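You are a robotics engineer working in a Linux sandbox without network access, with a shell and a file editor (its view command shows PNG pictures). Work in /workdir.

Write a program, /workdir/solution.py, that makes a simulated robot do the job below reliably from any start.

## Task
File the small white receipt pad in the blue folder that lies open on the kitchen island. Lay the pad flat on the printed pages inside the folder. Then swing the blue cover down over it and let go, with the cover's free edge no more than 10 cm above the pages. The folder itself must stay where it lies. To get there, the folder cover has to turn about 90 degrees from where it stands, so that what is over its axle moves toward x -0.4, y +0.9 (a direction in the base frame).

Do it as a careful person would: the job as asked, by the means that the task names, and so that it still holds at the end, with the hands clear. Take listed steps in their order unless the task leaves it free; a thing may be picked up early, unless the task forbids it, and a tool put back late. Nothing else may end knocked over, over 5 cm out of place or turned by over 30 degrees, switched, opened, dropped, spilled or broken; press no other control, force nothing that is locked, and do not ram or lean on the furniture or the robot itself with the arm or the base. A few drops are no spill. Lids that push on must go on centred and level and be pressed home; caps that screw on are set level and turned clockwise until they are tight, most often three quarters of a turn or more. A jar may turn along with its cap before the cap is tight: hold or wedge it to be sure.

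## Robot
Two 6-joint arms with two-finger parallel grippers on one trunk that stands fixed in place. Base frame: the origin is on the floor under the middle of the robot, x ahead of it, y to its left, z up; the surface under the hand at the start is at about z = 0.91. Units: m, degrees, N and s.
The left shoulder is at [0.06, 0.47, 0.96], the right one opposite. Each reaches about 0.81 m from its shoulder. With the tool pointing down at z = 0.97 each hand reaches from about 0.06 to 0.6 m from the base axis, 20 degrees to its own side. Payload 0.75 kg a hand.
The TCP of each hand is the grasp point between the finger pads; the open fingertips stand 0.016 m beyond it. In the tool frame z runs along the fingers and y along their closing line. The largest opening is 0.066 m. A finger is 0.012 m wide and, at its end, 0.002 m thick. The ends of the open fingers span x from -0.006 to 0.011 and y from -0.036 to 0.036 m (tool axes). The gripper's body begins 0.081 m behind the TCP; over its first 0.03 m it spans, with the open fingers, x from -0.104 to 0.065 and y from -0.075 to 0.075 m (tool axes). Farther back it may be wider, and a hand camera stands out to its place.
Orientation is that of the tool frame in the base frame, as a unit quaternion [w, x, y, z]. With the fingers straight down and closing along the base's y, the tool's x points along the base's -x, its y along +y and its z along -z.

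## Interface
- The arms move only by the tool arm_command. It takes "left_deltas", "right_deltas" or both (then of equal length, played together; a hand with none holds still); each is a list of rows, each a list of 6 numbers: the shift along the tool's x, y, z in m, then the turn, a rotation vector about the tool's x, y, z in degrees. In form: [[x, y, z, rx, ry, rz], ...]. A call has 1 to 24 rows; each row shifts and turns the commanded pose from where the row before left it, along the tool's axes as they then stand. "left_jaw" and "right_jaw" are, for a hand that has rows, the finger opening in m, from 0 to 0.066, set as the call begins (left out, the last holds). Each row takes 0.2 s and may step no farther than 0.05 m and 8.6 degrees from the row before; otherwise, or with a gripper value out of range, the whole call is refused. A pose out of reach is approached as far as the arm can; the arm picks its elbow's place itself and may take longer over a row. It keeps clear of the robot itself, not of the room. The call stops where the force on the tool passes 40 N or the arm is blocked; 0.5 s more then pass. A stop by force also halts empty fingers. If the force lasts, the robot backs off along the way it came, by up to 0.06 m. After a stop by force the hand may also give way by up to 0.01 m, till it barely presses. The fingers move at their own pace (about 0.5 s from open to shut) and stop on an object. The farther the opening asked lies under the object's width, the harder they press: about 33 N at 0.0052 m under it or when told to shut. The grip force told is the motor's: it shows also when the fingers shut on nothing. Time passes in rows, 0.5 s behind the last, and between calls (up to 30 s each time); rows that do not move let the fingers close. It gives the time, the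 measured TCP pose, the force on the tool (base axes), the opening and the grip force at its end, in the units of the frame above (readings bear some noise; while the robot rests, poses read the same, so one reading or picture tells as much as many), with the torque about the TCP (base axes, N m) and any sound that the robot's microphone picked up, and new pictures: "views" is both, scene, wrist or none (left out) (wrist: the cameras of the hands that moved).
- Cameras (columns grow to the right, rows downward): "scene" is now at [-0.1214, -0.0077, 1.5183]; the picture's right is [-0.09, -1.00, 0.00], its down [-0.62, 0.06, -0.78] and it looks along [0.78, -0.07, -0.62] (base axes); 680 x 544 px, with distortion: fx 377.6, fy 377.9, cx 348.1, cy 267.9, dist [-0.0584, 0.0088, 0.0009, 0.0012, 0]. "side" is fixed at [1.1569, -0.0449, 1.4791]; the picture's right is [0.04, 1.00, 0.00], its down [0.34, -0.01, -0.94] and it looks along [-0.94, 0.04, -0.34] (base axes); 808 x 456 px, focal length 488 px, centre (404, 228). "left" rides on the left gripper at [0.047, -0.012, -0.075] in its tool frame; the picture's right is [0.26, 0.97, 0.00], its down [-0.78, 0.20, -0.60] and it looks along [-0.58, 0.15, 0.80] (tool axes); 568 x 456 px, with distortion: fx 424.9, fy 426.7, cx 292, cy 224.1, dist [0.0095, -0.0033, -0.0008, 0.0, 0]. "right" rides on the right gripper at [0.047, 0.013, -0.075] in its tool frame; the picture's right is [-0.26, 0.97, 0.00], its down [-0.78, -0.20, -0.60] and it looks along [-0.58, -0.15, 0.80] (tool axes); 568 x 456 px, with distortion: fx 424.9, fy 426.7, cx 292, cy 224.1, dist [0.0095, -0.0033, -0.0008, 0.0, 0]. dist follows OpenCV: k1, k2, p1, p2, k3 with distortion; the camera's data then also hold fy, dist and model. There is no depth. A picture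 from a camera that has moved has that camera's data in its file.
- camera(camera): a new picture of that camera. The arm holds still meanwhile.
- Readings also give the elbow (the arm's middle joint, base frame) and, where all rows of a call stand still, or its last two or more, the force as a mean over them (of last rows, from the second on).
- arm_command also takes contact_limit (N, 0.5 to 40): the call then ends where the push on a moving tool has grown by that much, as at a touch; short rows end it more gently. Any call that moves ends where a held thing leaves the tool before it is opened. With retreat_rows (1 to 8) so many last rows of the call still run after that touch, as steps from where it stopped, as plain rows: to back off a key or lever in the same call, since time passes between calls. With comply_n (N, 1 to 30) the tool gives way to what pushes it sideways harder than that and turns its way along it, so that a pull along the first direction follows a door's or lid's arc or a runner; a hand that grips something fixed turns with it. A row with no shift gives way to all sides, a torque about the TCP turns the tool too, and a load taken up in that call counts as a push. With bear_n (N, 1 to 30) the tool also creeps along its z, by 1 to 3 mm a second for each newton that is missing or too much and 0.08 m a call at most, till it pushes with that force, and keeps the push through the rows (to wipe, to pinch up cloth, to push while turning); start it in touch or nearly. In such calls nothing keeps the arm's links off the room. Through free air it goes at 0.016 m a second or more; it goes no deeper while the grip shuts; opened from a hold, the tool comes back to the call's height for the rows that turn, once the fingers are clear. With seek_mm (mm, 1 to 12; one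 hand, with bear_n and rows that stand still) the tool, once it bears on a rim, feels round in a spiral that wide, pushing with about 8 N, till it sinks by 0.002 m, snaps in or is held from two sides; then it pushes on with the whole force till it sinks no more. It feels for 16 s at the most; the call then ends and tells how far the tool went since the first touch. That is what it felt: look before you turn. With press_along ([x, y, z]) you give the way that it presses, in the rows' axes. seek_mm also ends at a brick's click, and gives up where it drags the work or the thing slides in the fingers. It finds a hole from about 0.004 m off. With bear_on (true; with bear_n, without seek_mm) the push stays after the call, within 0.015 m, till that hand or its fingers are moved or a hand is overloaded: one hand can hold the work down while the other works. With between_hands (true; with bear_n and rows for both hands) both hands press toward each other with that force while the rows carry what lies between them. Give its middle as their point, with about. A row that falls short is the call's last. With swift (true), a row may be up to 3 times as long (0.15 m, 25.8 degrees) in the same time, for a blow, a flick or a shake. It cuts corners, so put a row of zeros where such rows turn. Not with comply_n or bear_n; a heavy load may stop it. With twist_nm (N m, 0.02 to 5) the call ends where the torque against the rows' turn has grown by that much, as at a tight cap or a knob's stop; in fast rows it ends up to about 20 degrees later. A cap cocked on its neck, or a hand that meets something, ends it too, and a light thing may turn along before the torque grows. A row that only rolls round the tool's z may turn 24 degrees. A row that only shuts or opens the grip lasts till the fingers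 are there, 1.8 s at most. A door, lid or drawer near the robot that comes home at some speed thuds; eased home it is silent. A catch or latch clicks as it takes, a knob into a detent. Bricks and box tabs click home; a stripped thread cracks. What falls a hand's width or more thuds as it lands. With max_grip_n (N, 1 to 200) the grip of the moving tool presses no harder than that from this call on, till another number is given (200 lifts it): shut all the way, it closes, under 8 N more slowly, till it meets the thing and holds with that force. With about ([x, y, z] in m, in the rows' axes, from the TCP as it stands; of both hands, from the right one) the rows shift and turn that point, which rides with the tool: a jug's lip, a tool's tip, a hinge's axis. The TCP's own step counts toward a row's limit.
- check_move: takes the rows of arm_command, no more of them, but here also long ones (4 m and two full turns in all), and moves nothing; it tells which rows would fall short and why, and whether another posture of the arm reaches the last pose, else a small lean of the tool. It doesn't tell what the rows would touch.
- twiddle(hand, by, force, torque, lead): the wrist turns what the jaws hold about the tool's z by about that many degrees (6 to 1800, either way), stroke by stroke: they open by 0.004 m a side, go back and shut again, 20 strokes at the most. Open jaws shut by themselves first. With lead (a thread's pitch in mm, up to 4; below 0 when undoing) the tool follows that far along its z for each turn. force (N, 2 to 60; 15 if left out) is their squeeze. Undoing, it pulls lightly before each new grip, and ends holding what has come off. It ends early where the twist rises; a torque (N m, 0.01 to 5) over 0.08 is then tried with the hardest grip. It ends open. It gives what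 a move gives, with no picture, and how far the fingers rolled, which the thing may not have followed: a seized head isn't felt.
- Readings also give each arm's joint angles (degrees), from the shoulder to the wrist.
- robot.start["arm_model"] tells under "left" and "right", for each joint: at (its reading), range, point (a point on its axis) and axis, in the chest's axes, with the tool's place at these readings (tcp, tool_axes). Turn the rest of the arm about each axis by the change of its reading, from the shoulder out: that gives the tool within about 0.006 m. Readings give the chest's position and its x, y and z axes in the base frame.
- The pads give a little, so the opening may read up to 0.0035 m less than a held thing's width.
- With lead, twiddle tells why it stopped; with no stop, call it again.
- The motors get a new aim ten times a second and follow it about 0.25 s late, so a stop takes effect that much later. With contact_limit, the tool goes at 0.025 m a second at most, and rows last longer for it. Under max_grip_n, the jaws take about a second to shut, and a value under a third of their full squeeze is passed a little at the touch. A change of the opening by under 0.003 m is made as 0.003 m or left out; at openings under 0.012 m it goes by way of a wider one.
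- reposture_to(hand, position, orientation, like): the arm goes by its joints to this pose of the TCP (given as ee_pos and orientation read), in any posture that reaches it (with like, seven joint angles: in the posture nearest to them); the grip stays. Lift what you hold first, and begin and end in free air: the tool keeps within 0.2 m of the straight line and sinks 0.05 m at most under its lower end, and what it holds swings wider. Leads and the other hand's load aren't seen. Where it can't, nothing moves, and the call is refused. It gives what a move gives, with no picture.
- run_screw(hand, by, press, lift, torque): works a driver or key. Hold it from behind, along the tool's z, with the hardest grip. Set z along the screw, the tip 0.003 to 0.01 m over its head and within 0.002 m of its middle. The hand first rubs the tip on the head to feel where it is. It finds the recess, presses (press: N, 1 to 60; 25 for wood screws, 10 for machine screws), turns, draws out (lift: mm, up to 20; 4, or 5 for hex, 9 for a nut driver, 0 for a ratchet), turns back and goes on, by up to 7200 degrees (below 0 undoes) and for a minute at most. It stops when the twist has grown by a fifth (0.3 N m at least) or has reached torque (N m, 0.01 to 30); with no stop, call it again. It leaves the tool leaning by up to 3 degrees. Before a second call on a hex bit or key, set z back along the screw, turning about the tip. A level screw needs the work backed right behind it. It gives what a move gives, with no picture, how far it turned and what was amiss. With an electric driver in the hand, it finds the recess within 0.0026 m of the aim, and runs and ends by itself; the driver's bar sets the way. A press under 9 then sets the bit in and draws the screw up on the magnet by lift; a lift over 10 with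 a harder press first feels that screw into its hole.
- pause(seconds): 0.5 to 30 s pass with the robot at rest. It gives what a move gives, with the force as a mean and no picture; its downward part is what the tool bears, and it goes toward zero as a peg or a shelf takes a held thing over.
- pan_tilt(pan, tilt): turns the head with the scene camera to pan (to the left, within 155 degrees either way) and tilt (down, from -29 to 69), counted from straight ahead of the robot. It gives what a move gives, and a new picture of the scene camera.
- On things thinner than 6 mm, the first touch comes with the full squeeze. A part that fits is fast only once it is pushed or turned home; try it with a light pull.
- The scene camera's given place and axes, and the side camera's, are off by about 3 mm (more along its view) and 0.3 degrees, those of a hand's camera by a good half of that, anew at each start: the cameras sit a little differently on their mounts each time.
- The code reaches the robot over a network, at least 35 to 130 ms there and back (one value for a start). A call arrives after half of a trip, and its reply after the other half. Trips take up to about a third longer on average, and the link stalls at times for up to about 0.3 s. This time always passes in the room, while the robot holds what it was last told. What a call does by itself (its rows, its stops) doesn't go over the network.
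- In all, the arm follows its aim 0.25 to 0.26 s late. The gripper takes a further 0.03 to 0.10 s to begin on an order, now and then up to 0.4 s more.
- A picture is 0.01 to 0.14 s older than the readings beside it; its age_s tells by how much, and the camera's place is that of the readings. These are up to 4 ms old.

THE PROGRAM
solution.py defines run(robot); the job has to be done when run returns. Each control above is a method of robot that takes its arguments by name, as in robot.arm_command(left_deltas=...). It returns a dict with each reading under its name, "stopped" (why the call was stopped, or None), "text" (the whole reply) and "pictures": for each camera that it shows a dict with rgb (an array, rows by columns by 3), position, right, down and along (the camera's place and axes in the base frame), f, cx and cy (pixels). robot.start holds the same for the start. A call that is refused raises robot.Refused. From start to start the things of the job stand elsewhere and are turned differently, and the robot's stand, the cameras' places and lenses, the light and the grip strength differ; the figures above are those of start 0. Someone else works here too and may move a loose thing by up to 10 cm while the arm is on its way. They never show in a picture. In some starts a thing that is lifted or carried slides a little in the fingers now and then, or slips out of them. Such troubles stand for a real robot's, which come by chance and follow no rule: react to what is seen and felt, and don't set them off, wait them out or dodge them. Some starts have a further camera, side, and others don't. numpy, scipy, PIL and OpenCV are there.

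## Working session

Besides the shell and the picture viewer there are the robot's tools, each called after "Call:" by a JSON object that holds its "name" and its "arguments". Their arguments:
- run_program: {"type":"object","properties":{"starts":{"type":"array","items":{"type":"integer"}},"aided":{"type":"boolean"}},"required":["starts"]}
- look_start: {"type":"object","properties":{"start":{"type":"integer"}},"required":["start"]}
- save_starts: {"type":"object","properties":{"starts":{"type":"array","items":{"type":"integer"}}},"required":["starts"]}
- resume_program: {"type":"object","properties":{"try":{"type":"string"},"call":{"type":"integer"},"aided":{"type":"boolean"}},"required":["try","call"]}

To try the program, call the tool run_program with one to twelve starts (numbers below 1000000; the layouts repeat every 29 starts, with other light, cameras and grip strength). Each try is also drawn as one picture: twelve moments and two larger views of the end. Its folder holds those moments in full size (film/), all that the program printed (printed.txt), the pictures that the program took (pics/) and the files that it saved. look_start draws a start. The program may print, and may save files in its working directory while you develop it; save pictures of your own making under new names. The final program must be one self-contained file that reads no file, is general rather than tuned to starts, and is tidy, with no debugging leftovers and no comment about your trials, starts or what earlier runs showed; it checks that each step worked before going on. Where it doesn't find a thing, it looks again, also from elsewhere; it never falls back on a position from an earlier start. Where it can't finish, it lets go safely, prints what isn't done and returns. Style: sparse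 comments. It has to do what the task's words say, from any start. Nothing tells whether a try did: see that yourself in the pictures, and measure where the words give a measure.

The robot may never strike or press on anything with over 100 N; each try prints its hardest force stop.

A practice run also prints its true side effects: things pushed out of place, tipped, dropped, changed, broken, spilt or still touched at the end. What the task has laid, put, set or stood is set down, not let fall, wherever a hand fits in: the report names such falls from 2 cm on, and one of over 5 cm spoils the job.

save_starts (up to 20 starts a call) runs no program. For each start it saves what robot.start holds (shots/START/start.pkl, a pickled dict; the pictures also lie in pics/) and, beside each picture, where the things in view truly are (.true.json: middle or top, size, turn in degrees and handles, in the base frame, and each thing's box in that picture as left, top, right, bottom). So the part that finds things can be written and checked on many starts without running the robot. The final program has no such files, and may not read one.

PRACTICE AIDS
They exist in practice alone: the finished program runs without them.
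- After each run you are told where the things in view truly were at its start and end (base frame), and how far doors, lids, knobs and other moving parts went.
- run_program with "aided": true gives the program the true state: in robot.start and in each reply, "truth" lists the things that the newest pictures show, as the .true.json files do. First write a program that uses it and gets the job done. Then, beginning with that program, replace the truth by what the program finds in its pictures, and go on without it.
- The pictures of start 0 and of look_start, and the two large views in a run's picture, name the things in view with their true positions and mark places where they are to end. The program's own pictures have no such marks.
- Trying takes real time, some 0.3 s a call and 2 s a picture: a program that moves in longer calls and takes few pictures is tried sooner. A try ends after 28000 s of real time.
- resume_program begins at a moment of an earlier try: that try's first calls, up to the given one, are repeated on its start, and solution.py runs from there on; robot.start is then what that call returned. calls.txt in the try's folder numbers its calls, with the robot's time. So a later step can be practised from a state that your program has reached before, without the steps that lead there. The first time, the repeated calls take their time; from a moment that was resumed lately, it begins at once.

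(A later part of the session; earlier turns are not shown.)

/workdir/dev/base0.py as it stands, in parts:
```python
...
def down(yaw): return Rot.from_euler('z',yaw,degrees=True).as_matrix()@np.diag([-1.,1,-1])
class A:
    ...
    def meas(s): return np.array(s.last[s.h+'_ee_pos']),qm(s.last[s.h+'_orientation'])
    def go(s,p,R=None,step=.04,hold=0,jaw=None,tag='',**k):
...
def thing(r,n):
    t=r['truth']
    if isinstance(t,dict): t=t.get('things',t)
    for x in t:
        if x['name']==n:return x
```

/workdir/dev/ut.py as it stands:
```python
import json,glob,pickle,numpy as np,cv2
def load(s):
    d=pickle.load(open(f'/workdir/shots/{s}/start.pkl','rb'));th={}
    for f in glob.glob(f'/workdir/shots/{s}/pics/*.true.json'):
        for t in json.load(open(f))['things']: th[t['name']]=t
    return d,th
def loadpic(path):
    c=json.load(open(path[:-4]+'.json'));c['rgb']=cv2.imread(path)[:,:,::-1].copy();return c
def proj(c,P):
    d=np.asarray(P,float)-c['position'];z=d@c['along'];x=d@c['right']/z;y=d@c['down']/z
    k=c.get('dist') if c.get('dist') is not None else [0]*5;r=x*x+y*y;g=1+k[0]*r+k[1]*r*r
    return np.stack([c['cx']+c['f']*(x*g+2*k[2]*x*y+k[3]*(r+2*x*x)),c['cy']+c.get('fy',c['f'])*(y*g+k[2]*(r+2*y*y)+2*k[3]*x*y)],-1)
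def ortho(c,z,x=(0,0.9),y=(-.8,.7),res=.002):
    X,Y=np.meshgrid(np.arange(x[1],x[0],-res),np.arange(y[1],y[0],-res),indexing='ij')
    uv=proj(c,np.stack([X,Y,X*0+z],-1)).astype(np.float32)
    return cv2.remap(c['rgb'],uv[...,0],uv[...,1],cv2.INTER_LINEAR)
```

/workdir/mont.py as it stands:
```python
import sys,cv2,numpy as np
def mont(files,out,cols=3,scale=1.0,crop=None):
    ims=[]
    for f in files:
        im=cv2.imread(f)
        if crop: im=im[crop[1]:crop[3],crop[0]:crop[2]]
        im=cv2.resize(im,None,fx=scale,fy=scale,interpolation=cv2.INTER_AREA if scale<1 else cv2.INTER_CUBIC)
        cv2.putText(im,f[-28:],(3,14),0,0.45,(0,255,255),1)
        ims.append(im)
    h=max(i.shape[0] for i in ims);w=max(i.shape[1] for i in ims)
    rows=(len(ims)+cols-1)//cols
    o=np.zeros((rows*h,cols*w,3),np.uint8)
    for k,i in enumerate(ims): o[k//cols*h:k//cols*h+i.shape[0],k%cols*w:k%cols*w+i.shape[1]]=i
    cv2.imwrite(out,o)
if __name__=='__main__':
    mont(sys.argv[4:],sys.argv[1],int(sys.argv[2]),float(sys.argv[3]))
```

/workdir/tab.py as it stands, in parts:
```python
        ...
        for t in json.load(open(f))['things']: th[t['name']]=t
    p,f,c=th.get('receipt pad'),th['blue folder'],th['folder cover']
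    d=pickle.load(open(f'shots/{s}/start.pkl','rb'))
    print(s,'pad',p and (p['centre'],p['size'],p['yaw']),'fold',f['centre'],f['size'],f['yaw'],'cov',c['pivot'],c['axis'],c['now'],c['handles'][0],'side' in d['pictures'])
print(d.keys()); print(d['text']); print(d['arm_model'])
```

View /workdir/pics/o.jpg

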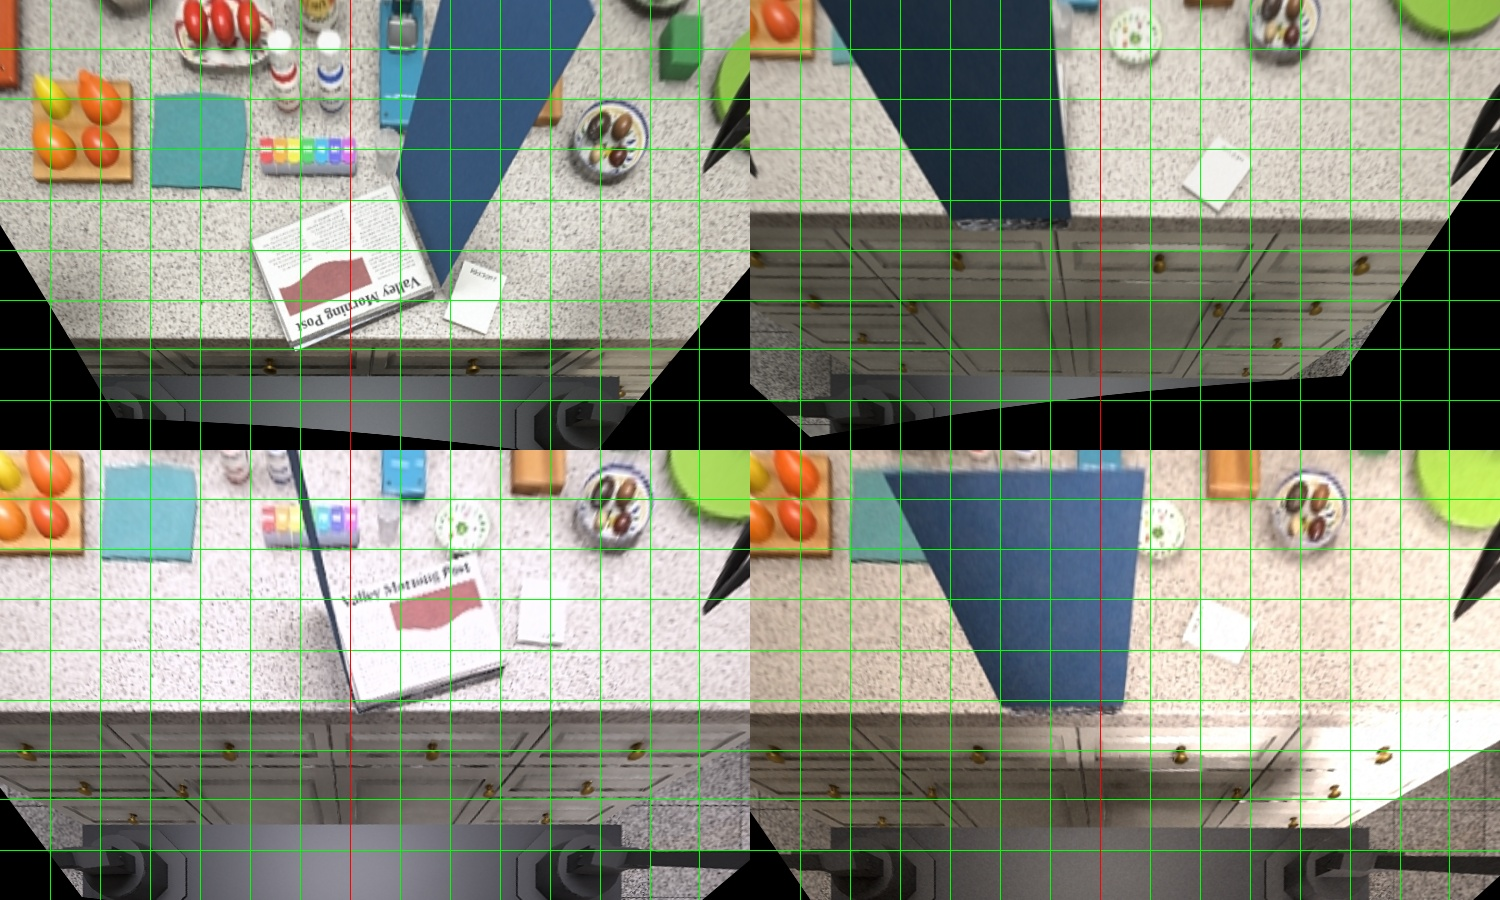

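View /workdir/pics/m1.jpg

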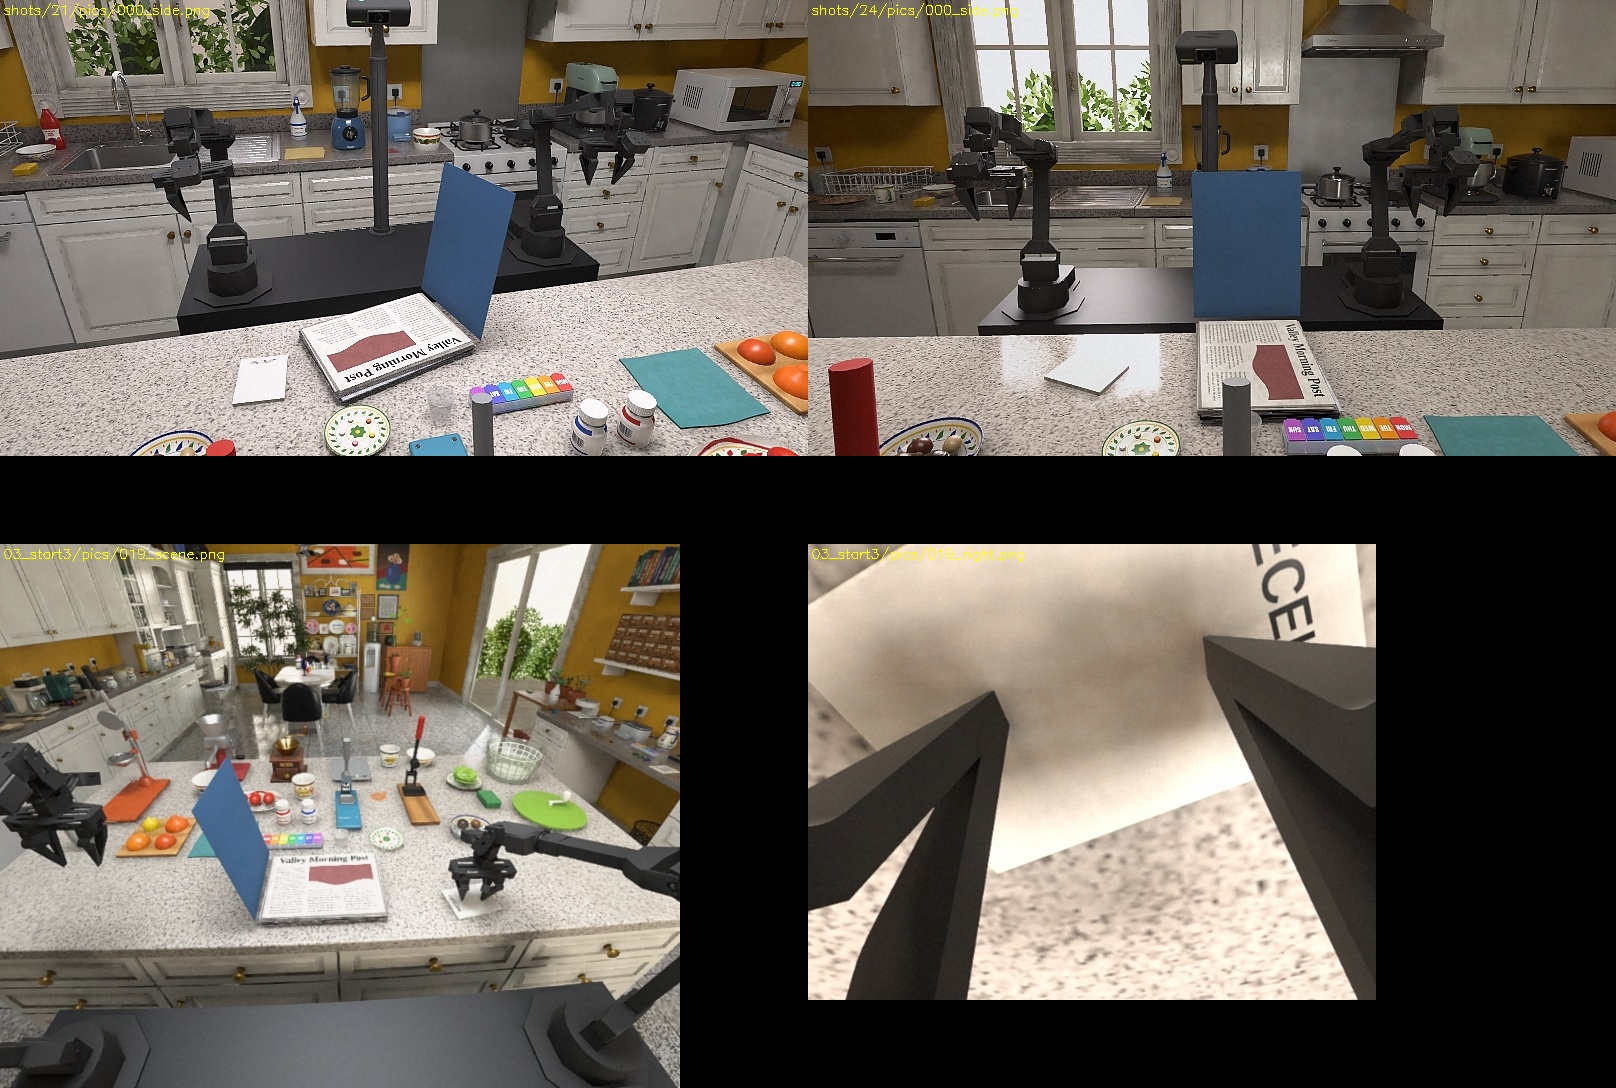

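```bash
cd /workdir/dev; cat > t1.py <<'E'
from ut import *
d0,t0=load(0)
L={}
for s in range(29):
    d,th=load(s)
    ks=[k for k in th if k in t0 and k not in('receipt pad','blue folder','folder cover','tablet')]
    if not ks: print(s,list(th));t=np.array([np.nan]*2);yaw=None
    else:
        t=np.median([np.array(th[k]['centre'][:2])-t0[k]['centre'][:2] for k in ks],0);yaw=th[ks[0]].get('yaw')
    inv=lambda p:((np.array(p[:2])-t)).round(3)
    c=d['pictures']['scene']
    print(s,yaw,t.round(3),'pad',inv(th['receipt pad']['centre']),'fold',inv(th['blue folder']['centre']),th['blue folder']['yaw'],c['f'],c['position'],c['rgb'].shape,d['pictures']['right']['f'])
ims=[]
for s in range(29):
    d,th=load(s);c=d['pictures']['scene']
    o=ortho(c,.91,x=(.15,.7),y=(-.6,.4),res=.003)[:,:,::-1].copy()
    for x in np.arange(.2,.55,.05): cv2.line(o,(310,int((.7-x)/.003)),(750,int((.7-x)/.003)),(0,0,255),1)
    cv2.putText(o,str(s),(3,170),0,.6,(0,255,255),2)
    ims.append(o)
ims.append(o*0)
cv2.imwrite('../pics/o.jpg',np.vstack([np.hstack(ims[i:i+5]) for i in range(0,30,5)]))
E
python3 t1.py
```

```text
0 -90.0 [0. 0.] pad [ 0.296 -0.246] fold [0.348 0.016] 112.0 377.6 [-0.1214 -0.0077  1.5183] (544, 680, 3) 424.9
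1 ['receipt pad', 'blue folder', 'folder cover']
1 None [nan nan] pad [nan nan] fold [nan nan] 84.0 320.2 [-0.1208  0.0032  1.5192] (544, 680, 3) 424.9
2 -90.0 [0.1 0.1] pad [ 0.371 -0.315] fold [ 0.34  -0.018] -78.0 332.8 [-0.1266  0.0159  1.5101] (544, 680, 3) 424.9
3 -90.0 [0.05 0.05] pad [ 0.313 -0.39 ] fold [ 0.379 -0.02 ] -90.0 301.9 [-0.1187 -0.0046  1.525 ] (544, 680, 3) 424.9
4 ['receipt pad', 'blue folder', 'folder cover']
4 None [nan nan] pad [nan nan] fold [nan nan] -69.0 324.8 [-0.1264  0.0167  1.5108] (544, 680, 3) 424.9
5 -90.0 [ 0.05  -0.052] pad [ 0.301 -0.25 ] fold [0.389 0.041] -100.0 365.6 [-0.1187 -0.0079  1.5258] (544, 680, 3) 424.9
6 ['receipt pad', 'blue folder', 'folder cover']
6 None [nan nan] pad [nan nan] fold [nan nan] -103.0 389.2 [-0.1191  0.009   1.5248] (544, 680, 3) 424.9
7 ['receipt pad', 'blue folder', 'folder cover']
7 None [nan nan] pad [nan nan] fold [nan nan] 2.0 339.9 [-0.1172  0.01    1.5314] (544, 680, 3) 424.9
8 ['receipt pad', 'blue folder', 'folder cover']
8 None [nan nan] pad [nan nan] fold [nan nan] -85.0 322.6 [-0.1224 -0.0017  1.5154] (544, 680, 3) 424.9
9 -90.0 [0.  0.1] pad [ 0.445 -0.364] fold [0.334 0.   ] -112.0 350.3 [-0.1215  0.0084  1.5184] (544, 680, 3) 424.9
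10 -90.0 [0.05  0.149] pad [ 0.34  -0.416] fold [ 0.362 -0.073] 80.0 364.7 [-0.124  -0.0069  1.5128] (544, 680, 3) 424.9
11 ['receipt pad', 'blue folder', 'folder cover']
11 None [nan nan] pad [nan nan] fold [nan nan] -92.0 366.9 [-1.2210e-01  1.0000e-03  1.5159e+00] (544, 680, 3) 424.9
12 -90.0 [0.    0.092] pad [ 0.351 -0.287] fold [ 0.352 -0.002] 78.0 380.4 [-0.1237 -0.0047  1.5131] (544, 680, 3) 424.9
13 -90.0 [0.05 0.1 ] pad [ 0.337 -0.44 ] fold [ 0.338 -0.004] -97.0 316.1 [-1.2240e-01  2.0000e-04  1.5154e+00] (544, 680, 3) 424.9
14 -90.0 [0.05  0.148] pad [ 0.337 -0.413] fold [0.333 0.035] 105.0 371.8 [-0.1211  0.0032  1.5185] (544, 680, 3) 424.9
15 -90.0 [0.05 0.05] pad [ 0.303 -0.34 ] fold [ 0.316 -0.028] -84.0 300.0 [-0.1288 -0.0047  1.5041] (544, 680, 3) 424.9
16 -90.0 [0.    0.197] pad [ 0.415 -0.447] fold [ 0.344 -0.025] -174.0 348.4 [-1.2270e-01  1.1000e-03  1.5148e+00] (544, 680, 3) 424.9
17 -90.0 [0.1  0.05] pad [ 0.365 -0.413] fold [ 0.32  -0.014] -91.0 385.6 [-0.12   -0.0021  1.5211] (544, 680, 3) 424.9
18 -90.0 [0.  0.2] pad [ 0.326 -0.406] fold [ 0.342 -0.081] -172.0 367.6 [-0.1233  0.0044  1.5137] (544, 680, 3) 424.9
19 -90.0 [0.1 0.1] pad [ 0.413 -0.361] fold [0.362 0.065] -89.0 365.2 [-0.1194  0.0184  1.5284] (544, 680, 3) 424.9
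20 -90.0 [0.  0.1] pad [ 0.422 -0.41 ] fold [0.399 0.035] -94.0 324.6 [-0.1219  0.0045  1.5168] (544, 680, 3) 424.9
21 ['receipt pad', 'blue folder', 'folder cover']
21 None [nan nan] pad [nan nan] fold [nan nan] -74.0 291.9 [-0.1219 -0.0114  1.5183] (544, 680, 3) 424.9
22 ['receipt pad', 'blue folder', 'folder cover']
22 None [nan nan] pad [nan nan] fold [nan nan] -99.0 378.3 [-0.1211  0.0133  1.5207] (544, 680, 3) 424.9
23 -90.0 [0.    0.192] pad [ 0.438 -0.359] fold [ 0.34  -0.062] 70.0 311.0 [-0.1217 -0.0048  1.5172] (544, 680, 3) 424.9
24 ['receipt pad', 'blue folder', 'folder cover']
24 None [nan nan] pad [nan nan] fold [nan nan] 1.0 289.8 [-0.1259 -0.0109  1.51  ] (544, 680, 3) 424.9
25 -90.0 [0.1  0.05] pad [ 0.434 -0.272] fold [ 0.348 -0.007] -105.0 297.4 [-0.125  -0.0051  1.5105] (544, 680, 3) 424.9
26 -90.0 [0.05 0.1 ] pad [ 0.36  -0.335] fold [ 0.346 -0.012] -1.0 341.4 [-1.2510e-01 -1.1000e-03  1.5102e+00] (544, 680, 3) 424.9
27 -90.0 [0.1 0.1] pad [ 0.372 -0.413] fold [ 0.329 -0.073] 74.0 353.7 [-0.1214 -0.0178  1.5219] (544, 680, 3) 424.9
28 -90.0 [0.1  0.05] pad [ 0.306 -0.339] fold [ 0.322 -0.063] 91.0 359.7 [-0.1229 -0.02    1.5196] (544, 680, 3) 424.9
```

View /workdir/pics/o.jpg

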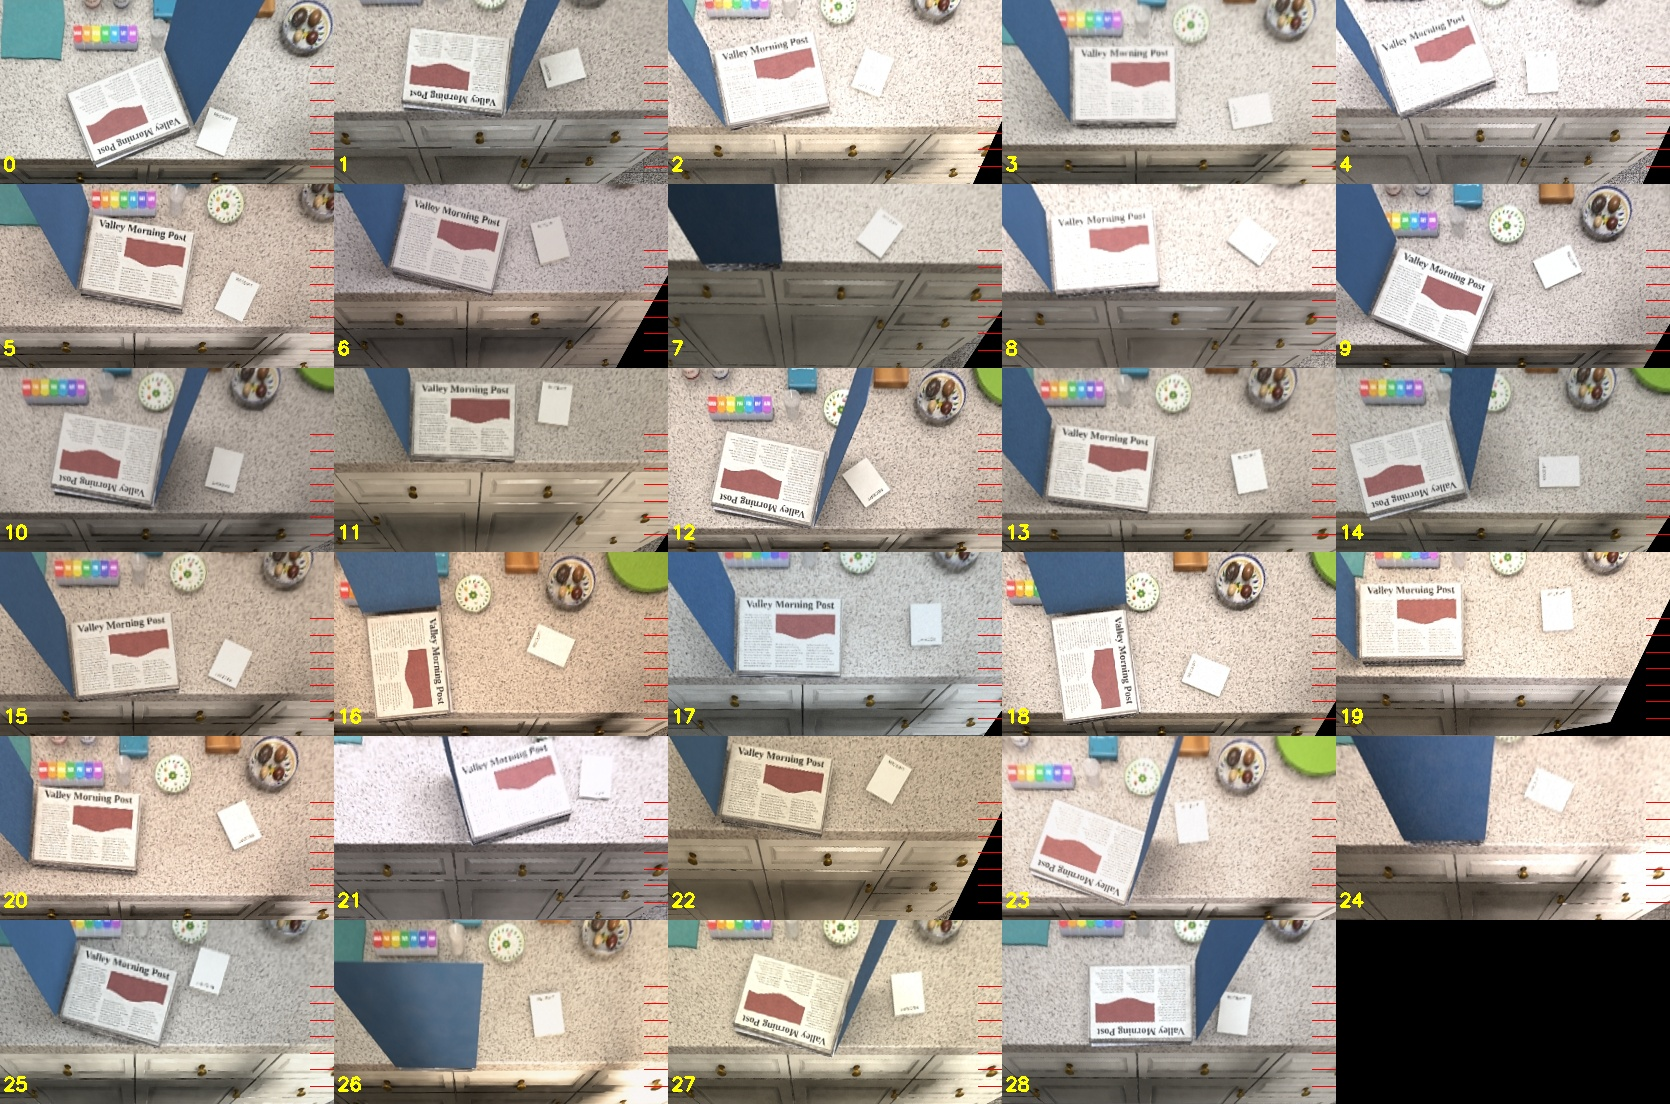

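```bash
cd /workdir; cat dev/base0.py > solution.py; cat >> solution.py <<'E'
def run(robot):
    cov=thing(robot.start,'folder cover')
    a=A(robot,'left')
    pv=np.array(cov['pivot']);u=np.array([0,-1.,0]);up=np.array([0,0,1.])
    a.go([.35,.40,1.2],down(0),jaw=0.)
    for ang in (112,106,100,95,90,85,80,75,70,60,50,40):
        t=np.radians(ang)
        R=Rot.from_euler('x',-35,degrees=True).as_matrix()@down(0)
        r=a.go(pv+.25*(np.cos(t)*u+np.sin(t)*up),R,step=.008,hold=4,views='scene',tag=ang)
        print('   ',thing(r,'folder cover')['now'],thing(r,'blue folder')['centre'],[l for l in r['text'].split('\n') if 'sound' in l or 'thud' in l])
    r=a.go(a.p+[0,.1,.1],hold=5,views='scene');print(thing(r,'folder cover'))
E
```

```text
(no output)
```

Call:
{"name": "run_program", "arguments": {"starts": [3], "aided": true}}

```text
start 3: the program ran to its end; ended at 33 s after 14 calls; force stops 0; side effects: none; picture: runs/004_start3/film.png
truly, at the start (base frame, m): receipt pad middle [0.363, -0.34, 0.914], turned 10.0 degrees; blue folder middle [0.429, 0.03, 0.923], turned -90.0 degrees; folder cover middle [0.428, 0.214, 1.092], turned to 100.0 degrees (shut 0.0, open 170.0); blood orange half middle [0.62, 0.527, 0.939], turned -90.0 degrees; chestnut middle [0.618, -0.473, 0.924], turned -90.0 degrees; hickory nut middle [0.617, -0.428, 0.924], turned -90.0 degrees; orange half middle [0.62, 0.613, 0.941], turned -90.0 degrees; nut dish middle [0.64, -0.45, 0.922], turned -90.0 degrees; walnut middle [0.663, -0.472, 0.929], turned -90.0 degrees; black walnut middle [0.662, -0.427, 0.931], turned -90.0 degrees; dish cloth middle [0.653, 0.348, 0.913], its own corners [[0.564, 0.441, 0.913], [0.559, 0.264, 0.913], [0.736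, 0.257, 0.913], [0.742, 0.434, 0.913]], 100% lying open; maple board middle [0.665, 0.57, 0.917], turned -90.0 degrees
truly, at the end (base frame, m): receipt pad middle [0.363, -0.34, 0.914], turned 10.0 degrees; blue folder middle [0.429, 0.03, 0.923], turned -90.0 degrees; folder cover middle [0.429, 0.059, 1.028], turned to 35.2 degrees (shut 0.0, open 170.0); Saturday lid middle [0.611, 0.078, 0.934], turned to -0.0 degrees (shut 0.0, open 125.0); Friday lid middle [0.611, 0.104, 0.934], turned to -0.0 degrees (shut 0.0, open 125.0); Sunday lid middle [0.611, 0.052, 0.934], turned to -0.0 degrees (shut 0.0, open 125.0); Thursday lid middle [0.611, 0.13, 0.934], turned to -0.0 degrees (shut 0.0, open 125.0); Wednesday lid middle [0.611, 0.156, 0.934], turned to -0.0 degrees (shut 0.0, open 125.0); Tuesday lid middle [0.611, 0.182, 0.934], turned to -0.0 degrees (shut 0.0, open 125.0); weekly pill box middle [0.612, 0.13, 0.921], turned -90.0 degrees; Monday lid middle [0.611, 0.208, 0.934], turned to -0.0 degrees (shut 0.0, open 125.0); dose cup middle [0.61, -0.02, 0.93], turned -90.0 degrees; lid middle [0.73, 0.085, 0.983], turned -90.0 degrees; lid middle [0.73, 0.17, 0.983], turned -90.0 degrees; joint care bottle middle [0.73, 0.085, 0.949], turned -90.0 degrees; chestnut middle [0.618, -0.473, 0.924], turned -90.0 degrees
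truly, parts that move: folder cover turns from 0 (shut) to 170 (open) degrees: 100 at the start, 35.2 to 100 on the way, 35.2 at the end; Monday lid turns from 0 (shut) to 125 (open) degrees: -0 at the start, -0 to -0 on the way, -0 at the end; Tuesday lid turns from 0 (shut) to 125 (open) degrees: -0 at the start, -0 to -0 on the way, -0 at the end; Wednesday lid turns from 0 (shut) to 125 (open) degrees: -0 at the start, -0 to -0 on the way, -0 at the end; Thursday lid turns from 0 (shut) to 125 (open) degrees: -0 at the start, -0 to -0 on the way, -0 at the end; Friday lid turns from 0 (shut) to 125 (open) degrees: -0 at the start, -0 to -0 on the way, -0 at the end; Saturday lid turns from 0 (shut) to 125 (open) degrees: -0 at the start, -0 to -0 on the way, -0 at the end; Sunday lid turns from 0 (shut) to 125 (open) degrees: -0 at the start, -0 to -0 on the way, -0 at the end
 t 1.2 cmd [0.35 0.4  1.2 ] err [-0.5  1.4 -2.3] rot [-0.1 -0.1  0. ] F [-11.3, 3.6, -13.0] gap 0.0 None
112 t 6.3 cmd [0.428  0.2797 1.1698] err [-1.2     1.5484  2.504 ] rot [ 0.7 -0.4  0.4] F [-0.3, 1.6, 5.0] gap 0.0 None
    100.0 [0.429, 0.03, 0.923] []
106 t 8.5 cmd [0.428  0.2549 1.1783] err [-1.7     1.9907 -0.6154] rot [ 0.6  0.2 -0.1] F [-13.7, 5.4, -9.6] gap 0.0 None
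    100.0 [0.429, 0.03, 0.923] []
100 t 10.7 cmd [0.428  0.2294 1.1842] err [-1.8     1.288  -0.9019] rot [0.6 0.1 0.1] F [-14.8, 6.8, -10.4] gap 0.0 None
    98.2 [0.429, 0.03, 0.923] []
95 t 12.7 cmd [0.428  0.2078 1.187 ] err [-1.7     2.1111 -1.9487] rot [ 0.7  0.2 -0.1] F [-14.0, 8.2, -9.8] gap 0.0 None
    93.1 [0.429, 0.03, 0.923] []
90 t 14.6 cmd [0.428 0.186 1.188] err [-2.1  1.1 -1.8] rot [ 0.8  0.1 -0. ] F [-14.1, 8.3, -10.2] gap 0.0 None
    87.5 [0.429, 0.03, 0.923] []
85 t 16.6 cmd [0.428  0.1642 1.187 ] err [-0.9     1.5889 -1.2487] rot [ 0.8  0.1 -0. ] F [-15.1, 10.0, -12.1] gap 0.0 None
    82.3 [0.429, 0.03, 0.923] []
80 t 18.6 cmd [0.428  0.1426 1.1842] err [-1.1     1.312  -1.2019] rot [0.9 0.1 0.1] F [-16.4, 11.4, -12.7] gap 0.0 None
    76.9 [0.429, 0.03, 0.923] []
75 t 20.5 cmd [0.428  0.1213 1.1795] err [-1.4     1.3048 -2.6815] rot [ 0.9  0.1 -0. ] F [-17.0, 12.5, -11.8] gap 0.0 None
    71.7 [0.429, 0.03, 0.923] []
70 t 22.5 cmd [0.428  0.1005 1.1729] err [-0.3     1.005  -3.7232] rot [ 1.   0.1 -0. ] F [-16.3, 12.4, -13.1] gap 0.0 None
    66.2 [0.429, 0.03, 0.923] []
60 t 25.1 cmd [0.428  0.061  1.1545] err [-0.3     0.3    -4.2064] rot [1.  0.  0.1] F [-17.4, 16.0, -12.5] gap 0.0 None
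    55.6 [0.429, 0.03, 0.923] []
50 t 27.6 cmd [0.428  0.0253 1.1295] err [-1.      1.8969 -4.6111] rot [ 1.2  0.1 -0. ] F [-16.9, 17.4, -11.0] gap 0.0 None
    45.5 [0.429, 0.03, 0.923] []
40 t 30.2 cmd [ 0.428  -0.0055  1.0987] err [ 0.3     1.0111 -4.0969] rot [1.1 0.  0. ] F [-9.3, 12.5, -4.5] gap 0.0 None
    35.3 [0.429, 0.03, 0.923] []
 t 32.6 cmd [0.428  0.0945 1.1987] err [-1.3    -3.1889 -2.3969] rot [ 0.9 -0.3  0.1] F [-10.4, 6.4, -7.4] gap 0.0 None
{'name': 'folder cover', 'centre': [0.429, 0.059, 1.028], 'handles': [[0.43, -0.064, 1.115]], 'moves': 'turns', 'axis': [-1.0, -0.01, 0.0], 'pivot': [0.428, 0.186, 0.938], 'now': 35.2, 'shut_open': [0.0, 170.0]}
```

```bash
cd /workdir; cut -c1-170 runs/*4_start3/printed.txt | head -20
```

```text
 t 1.2 cmd [0.35 0.4  1.2 ] err [-0.5  1.4 -2.3] rot [-0.1 -0.1  0. ] F [-11.3, 3.6, -13.0] gap 0.0 None
112 t 6.3 cmd [0.428  0.2797 1.1698] err [-1.2     1.5484  2.504 ] rot [ 0.7 -0.4  0.4] F [-0.3, 1.6, 5.0] gap 0.0 None
    100.0 [0.429, 0.03, 0.923] []
106 t 8.5 cmd [0.428  0.2549 1.1783] err [-1.7     1.9907 -0.6154] rot [ 0.6  0.2 -0.1] F [-13.7, 5.4, -9.6] gap 0.0 None
    100.0 [0.429, 0.03, 0.923] []
100 t 10.7 cmd [0.428  0.2294 1.1842] err [-1.8     1.288  -0.9019] rot [0.6 0.1 0.1] F [-14.8, 6.8, -10.4] gap 0.0 None
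    98.2 [0.429, 0.03, 0.923] []
95 t 12.7 cmd [0.428  0.2078 1.187 ] err [-1.7     2.1111 -1.9487] rot [ 0.7  0.2 -0.1] F [-14.0, 8.2, -9.8] gap 0.0 None
    93.1 [0.429, 0.03, 0.923] []
90 t 14.6 cmd [0.428 0.186 1.188] err [-2.1  1.1 -1.8] rot [ 0.8  0.1 -0. ] F [-14.1, 8.3, -10.2] gap 0.0 None
    87.5 [0.429, 0.03, 0.923] []
85 t 16.6 cmd [0.428  0.1642 1.187 ] err [-0.9     1.5889 -1.2487] rot [ 0.8  0.1 -0. ] F [-15.1, 10.0, -12.1] gap 0.0 None
    82.3 [0.429, 0.03, 0.923] []
80 t 18.6 cmd [0.428  0.1426 1.1842] err [-1.1     1.312  -1.2019] rot [0.9 0.1 0.1] F [-16.4, 11.4, -12.7] gap 0.0 None
    76.9 [0.429, 0.03, 0.923] []
75 t 20.5 cmd [0.428  0.1213 1.1795] err [-1.4     1.3048 -2.6815] rot [ 0.9  0.1 -0. ] F [-17.0, 12.5, -11.8] gap 0.0 None
    71.7 [0.429, 0.03, 0.923] []
70 t 22.5 cmd [0.428  0.1005 1.1729] err [-0.3     1.005  -3.7232] rot [ 1.   0.1 -0. ] F [-16.3, 12.4, -13.1] gap 0.0 None
    66.2 [0.429, 0.03, 0.923] []
60 t 25.1 cmd [0.428  0.061  1.1545] err [-0.3     0.3    -4.2064] rot [1.  0.  0.1] F [-17.4, 16.0, -12.5] gap 0.0 None
```

```bash
cd /workdir/dev; cat > t2.py <<'E'
from ut import *
from scipy.optimize import least_squares
from scipy.spatial.transform import Rotation as Rot
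np.set_printoptions(precision=1,suppress=True)
for s in range(40):
    d,th=load(s);out=[]
    for h in('left','right'):
        c=d['pictures'][h];T=json.load(open(f'/workdir/shots/{s}/pics/000_{h}.true.json'))['things']
        P=[];U=[]
        for t in T:
            b=t.get('box')
            if b and 'size' in t and t['size'][0]<.1 and b[0]>1 and b[1]>1 and b[2]<566 and b[3]<454:P.append(t['centre']);U.append([(b[0]+b[2])/2,(b[1]+b[3])/2])
        if len(P)<3:continue
        tcp=np.array(d[h+'_ee_pos'])
        def f(x):
            R=Rot.from_rotvec(x).as_matrix();cc=dict(c)
            for k in('right','down','along'):cc[k]=R@c[k]
            cc['position']=tcp+R@(c['position']-tcp)
            return (proj(cc,np.array(P))-U).ravel()
        r=least_squares(f,np.zeros(3));out.append((h,np.degrees(r.x),round(float(np.abs(r.fun).mean()),1)))
    if out:print(s,*out)
E
python3 t2.py; cd ..; python3 mont.py pics/m1.jpg 3 1.0 runs/003_start3/pics/{001,004,023}_right.png
```

```text
0 ('left', array([-1.9, -1.8,  1. ]), 0.8) ('right', array([-3.2, -1.1,  0.6]), 0.7)
3 ('right', array([1.2, 0.5, 2.1]), 0.9)
5 ('right', array([-7.3,  1.1,  1.6]), 0.6)
9 ('left', array([ 5. ,  2. , -2.9]), 0.2) ('right', array([1.3, 1.9, 0.8]), 0.9)
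10 ('right', array([ 1.5, -0.3,  0.2]), 1.0)
12 ('right', array([ 2. , -0.9, -0.7]), 0.8)
13 ('right', array([ 0.8, -0.9,  4.3]), 0.9)
14 ('right', array([-1.7,  0.7,  3.9]), 0.9)
15 ('right', array([2.4, 1.6, 1.1]), 0.9)
17 ('right', array([ 4.6,  1.8, -3. ]), 4.0)
20 ('left', array([-1.4, -2. , -3.5]), 3.7) ('right', array([-5.8, -0.3,  0.3]), 0.8)
26 ('right', array([ 3.3, -2.6,  0.6]), 0.7)
27 ('right', array([11.4,  0.8,  1. ]), 4.7)
29 ('left', array([-2. , -1.7,  1.3]), 0.6) ('right', array([-3.2, -1.3, -0.2]), 0.8)
32 ('right', array([1.3, 0.5, 2.9]), 0.8)
34 ('right', array([-8.2,  0.7,  1.5]), 0.6)
38 ('left', array([ 5.8,  1.9, -2.9]), 0.4) ('right', array([1.2, 1.6, 0.6]), 1.0)
39 ('right', array([ 1.8, -0.6,  0.4]), 0.9)
```

View /workdir/pics/m1.jpg

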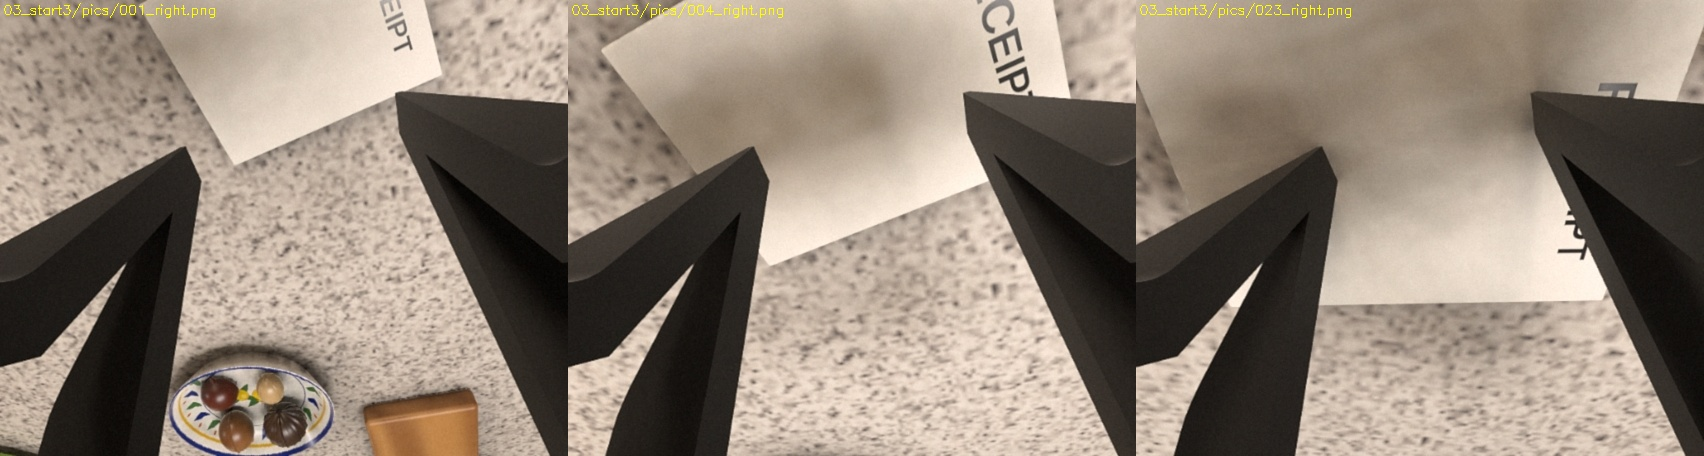

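```bash
cd /workdir; cat dev/base0.py > solution.py; cat >> solution.py <<'E'
def side(yaw,pitch,sg):
    y,p=np.radians([yaw,pitch]);z=np.array([np.cos(y)*np.cos(p),np.sin(y)*np.cos(p),-np.sin(p)]);x=sg*np.array([-np.sin(y),np.cos(y),0]);return np.c_[x,np.cross(z,x),z]
def run(robot):
    a=A(robot,'right');sets=[]
    for p,R in (([.3,-.47,1.1],down(0)),([.33,-.55,1.0],down(0)),([.42,-.6,1.0],down(90)),([.42,-.42,1.0],down(-90)),([.4,-.55,1.0],Rot.from_euler('y',30,degrees=True).as_matrix()@down(0)),([.35,-.45,1.0],side(0,55,1)),([.35,-.55,1.0],down(0)),([.35,-.6,1.0],side(0,55,-1))):
        S=[]
        for d in([0,0,0],[.04,0,0],[.04,-.04,0]):
            r=a.go(np.add(p,d),R,hold=1,views='wrist');S.append((r['pictures']['right'],*a.meas()))
        sets.append(S)
    pickle.dump(sets,open('sets.pkl','wb'))
    a.go([.35,-.45,1.15],down(0))
    a.go([.12,-.15,1.25],down(0),views='scene')
    a.go([.15,-.08,1.27],side(50,30,1),views='scene');robot.camera(camera='side')
    a.go([.2,-.1,1.25],side(0,10,1),views='scene',jaw=0);robot.camera(camera='side')
    a.go([.55,-.2,1.15],side(60,10,1),views='scene')
    a.go([.55,-.0,1.2],side(90,0,1),views='scene');robot.camera(camera='side')
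    a.go(a.p,jaw=.066,hold=3);robot.camera(camera='side')
E
```

```text
(no output)
```

Call:
{"name": "run_program", "arguments": {"starts": [5], "aided": true}}

```text
start 5: the program ran to its end; ended at 60 s after 35 calls; force stops 0; side effects: none; picture: runs/005_start5/film.png
truly, at the start (base frame, m): receipt pad middle [0.351, -0.302, 0.914], turned -116.0 degrees; blue folder middle [0.439, -0.011, 0.923], turned -100.0 degrees; folder cover middle [0.47, 0.17, 1.092], turned to 100.0 degrees (shut 0.0, open 170.0); blood orange half middle [0.62, 0.527, 0.939], turned -90.0 degrees; hickory nut middle [0.617, -0.53, 0.924], turned -90.0 degrees; chestnut middle [0.618, -0.575, 0.924], turned -90.0 degrees; orange half middle [0.62, 0.613, 0.941], turned -90.0 degrees; nut dish middle [0.64, -0.552, 0.922], turned -90.0 degrees; tablet middle [0.595, -0.275, 0.917], turned -90.0 degrees; black walnut middle [0.662, -0.529, 0.931], turned -90.0 degrees; walnut middle [0.663, -0.574, 0.929], turned -90.0 degrees; tablet middle [0.62, -0.293, 0.917], turned -90.0 degrees; dish cloth middle [0.653, 0.348, 0.913], its own corners [[0.564, 0.441, 0.913], [0.559, 0.264, 0.913], [0.736, 0.257, 0.913], [0.742, 0.434, 0.913]], 100% lying open; maple board middle [0.665, 0.57, 0.917], turned -90.0 degrees; tablet middle [0.605, -0.246, 0.917], turned -90.0 degrees
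truly, at the end (base frame, m): receipt pad middle [0.351, -0.302, 0.914], turned -116.0 degrees; blue folder middle [0.439, -0.011, 0.923], turned -100.0 degrees; folder cover middle [0.47, 0.17, 1.092], turned to 100.0 degrees (shut 0.0, open 170.0); Thursday lid middle [0.611, 0.028, 0.934], turned to -0.0 degrees (shut 0.0, open 125.0); Wednesday lid middle [0.611, 0.054, 0.934], turned to -0.0 degrees (shut 0.0, open 125.0); Friday lid middle [0.611, 0.002, 0.934], turned to -0.0 degrees (shut 0.0, open 125.0); Tuesday lid middle [0.611, 0.08, 0.934], turned to -0.0 degrees (shut 0.0, open 125.0); Saturday lid middle [0.611, -0.024, 0.934], turned to -0.0 degrees (shut 0.0, open 125.0); Monday lid middle [0.611, 0.106, 0.934], turned to -0.0 degrees (shut 0.0, open 125.0); Sunday lid middle [0.611, -0.05, 0.934], turned to -0.0 degrees (shut 0.0, open 125.0); weekly pill box middle [0.612, 0.028, 0.921], turned -90.0 degrees; lid middle [0.73, 0.085, 0.983], turned -90.0 degrees; dose cup middle [0.61, -0.122, 0.93], turned -90.0 degrees; lid middle [0.73, 0.17, 0.983], turned -90.0 degrees; joint care bottle middle [0.73, 0.085, 0.949], turned -90.0 degrees; heart health bottle middle [0.73, 0.17, 0.949], turned -90.0 degrees
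truly, parts that move: folder cover turns from 0 (shut) to 170 (open) degrees: 100 at the start, 100 to 100 on the way, 100 at the end; island pill drawer slides from 0 (shut) to 368 (open) mm: 0 at the start, 0 to 0 on the way, 0 at the end; island tool top drawer slides from 0 (shut) to 368 (open) mm: 0 at the start, 0 to 0 on the way, 0 at the end; island tool second drawer slides from 0 (shut) to 368 (open) mm: 0 at the start, 0 to 0 on the way, 0 at the end; Sunday lid turns from 0 (shut) to 125 (open) degrees: -0 at the start, -0 to -0 on the way, -0 at the end; Saturday lid turns from 0 (shut) to 125 (open) degrees: -0 at the start, -0 to -0 on the way, -0 at the end; Friday lid turns from 0 (shut) to 125 (open) degrees: -0 at the start, -0 to -0 on the way, -0 at the end; Thursday lid turns from 0 (shut) to 125 (open) degrees: -0 at the start, -0 to -0 on the way, -0 at the end
9  1.7  0.8] rot [ 0.2 -0.2 -0.2] F [-15.7, 7.6, -6.2] gap 0.066 None
 t 18.2 cmd [ 0.42 -0.42  1.  ] err [ 3.  -2.  -8.3] rot [-0.2  1.3 -0. ] F [10.5, 0.8, -1.0] gap 0.066 None
 t 19.2 cmd [ 0.46 -0.42  1.  ] err [0.1 0.7 0.1] rot [ 0.  -0.2 -0. ] F [-15.0, -1.5, -5.8] gap 0.066 None
 t 20.3 cmd [ 0.46 -0.46  1.  ] err [ 2.8  0.7 -1.2] rot [ 0.  0. -0.] F [8.0, 2.0, 4.0] gap 0.066 None
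 t 23.5 cmd [ 0.4  -0.55  1.  ] err [1.6 2.1 1.7] rot [ 0.3 -0.6 -0.2] F [-6.2, 2.9, -0.7] gap 0.066 None
 t 24.6 cmd [ 0.44 -0.55  1.  ] err [-1.4 -0.8  0.6] rot [ 0.3 -0.2 -0.2] F [-19.5, 2.2, -5.3] gap 0.066 None
 t 25.8 cmd [ 0.44 -0.59  1.  ] err [0.9 1.5 0.4] rot [ 0.2 -0.2 -0.1] F [-19.0, 5.0, -4.8] gap 0.066 None
 t 29.5 cmd [ 0.35 -0.45  1.  ] err [ 1.8 -0.9 -3.4] rot [-0.3  1.  -0.4] F [12.2, -0.8, 3.0] gap 0.066 None
 t 30.5 cmd [ 0.39 -0.45  1.  ] err [-3.8 -0.3 -1.9] rot [-0.   0.4 -0.2] F [-11.6, 0.8, -2.6] gap 0.066 None
 t 31.6 cmd [ 0.39 -0.49  1.  ] err [-2.7  0.5 -2.2] rot [ 0.2  0.3 -0.1] F [-2.6, 2.9, -0.2] gap 0.066 None
 t 34.8 cmd [ 0.35 -0.55  1.  ] err [-1.   0.5  0.3] rot [ 0.3 -0.3 -0.8] F [-11.0, 1.0, -5.0] gap 0.066 None
 t 35.9 cmd [ 0.39 -0.55  1.  ] err [ 0.  -1.7  0.7] rot [ 0.5 -0.2 -0.3] F [-12.2, 2.5, -6.3] gap 0.066 None
 t 37.1 cmd [ 0.39 -0.59  1.  ] err [-1.   1.   0.9] rot [ 0.5 -0.2 -0.3] F [-12.3, 4.7, -4.9] gap 0.066 None
 t 40.5 cmd [ 0.35 -0.6   1.  ] err [ 2.   0.8 -3.3] rot [ 0.9  0.6 -0.3] F [12.5, -6.5, 1.6] gap 0.066 None
 t 41.5 cmd [ 0.39 -0.6   1.  ] err [-2.8  1.9 -0.6] rot [ 0.2  0.  -0.2] F [-11.4, 4.3, -2.4] gap 0.066 None
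 t 42.8 cmd [ 0.39 -0.64  1.  ] err [-0.5  1.8 -0.6] rot [-0.1 -0.2 -0.4] F [-8.1, 10.2, -4.5] gap 0.066 None
 t 45.8 cmd [ 0.35 -0.45  1.15] err [-2.  -1.9  0.5] rot [-0.2 -0.5 -0.2] F [-10.5, -1.7, -10.6] gap 0.066 None
 t 48.3 cmd [ 0.12 -0.15  1.25] err [ 28.1 -37.4 -14.2] rot [-0.5 -0.6 -0.2] F [-3.5, -13.1, -17.2] gap 0.066 None
 t 50.7 cmd [ 0.15 -0.08  1.27] err [ 28.8 -31.6 -23.3] rot [-1.9 -0.2 -0.2] F [0.6, 12.3, 10.0] gap 0.066 None
 t 52.9 cmd [ 0.2  -0.1   1.25] err [ 20.7 -34.7 -13.3] rot [-2.   2.3  7. ] F [1.7, -11.7, -6.4] gap 0.0 None
 t 55.6 cmd [ 0.55 -0.2   1.15] err [-132.1   29.9   26. ] rot [ -2.3   2.2 -20.5] F [-7.6, -6.6, -2.1] gap 0.0 None
 t 57.8 cmd [ 0.55 -0.    1.2 ] err [-57.2  15.8  15.4] rot [ -2.7   2.2 -20.6] F [-13.4, -11.6, -4.7] gap 0.0 None
 t 59.8 cmd [ 0.55 -0.    1.2 ] err [-57.2  17.3  16.2] rot [ -2.4   1.9 -20.3] F [-8.5, -7.8, -0.3] gap 0.066 None
```

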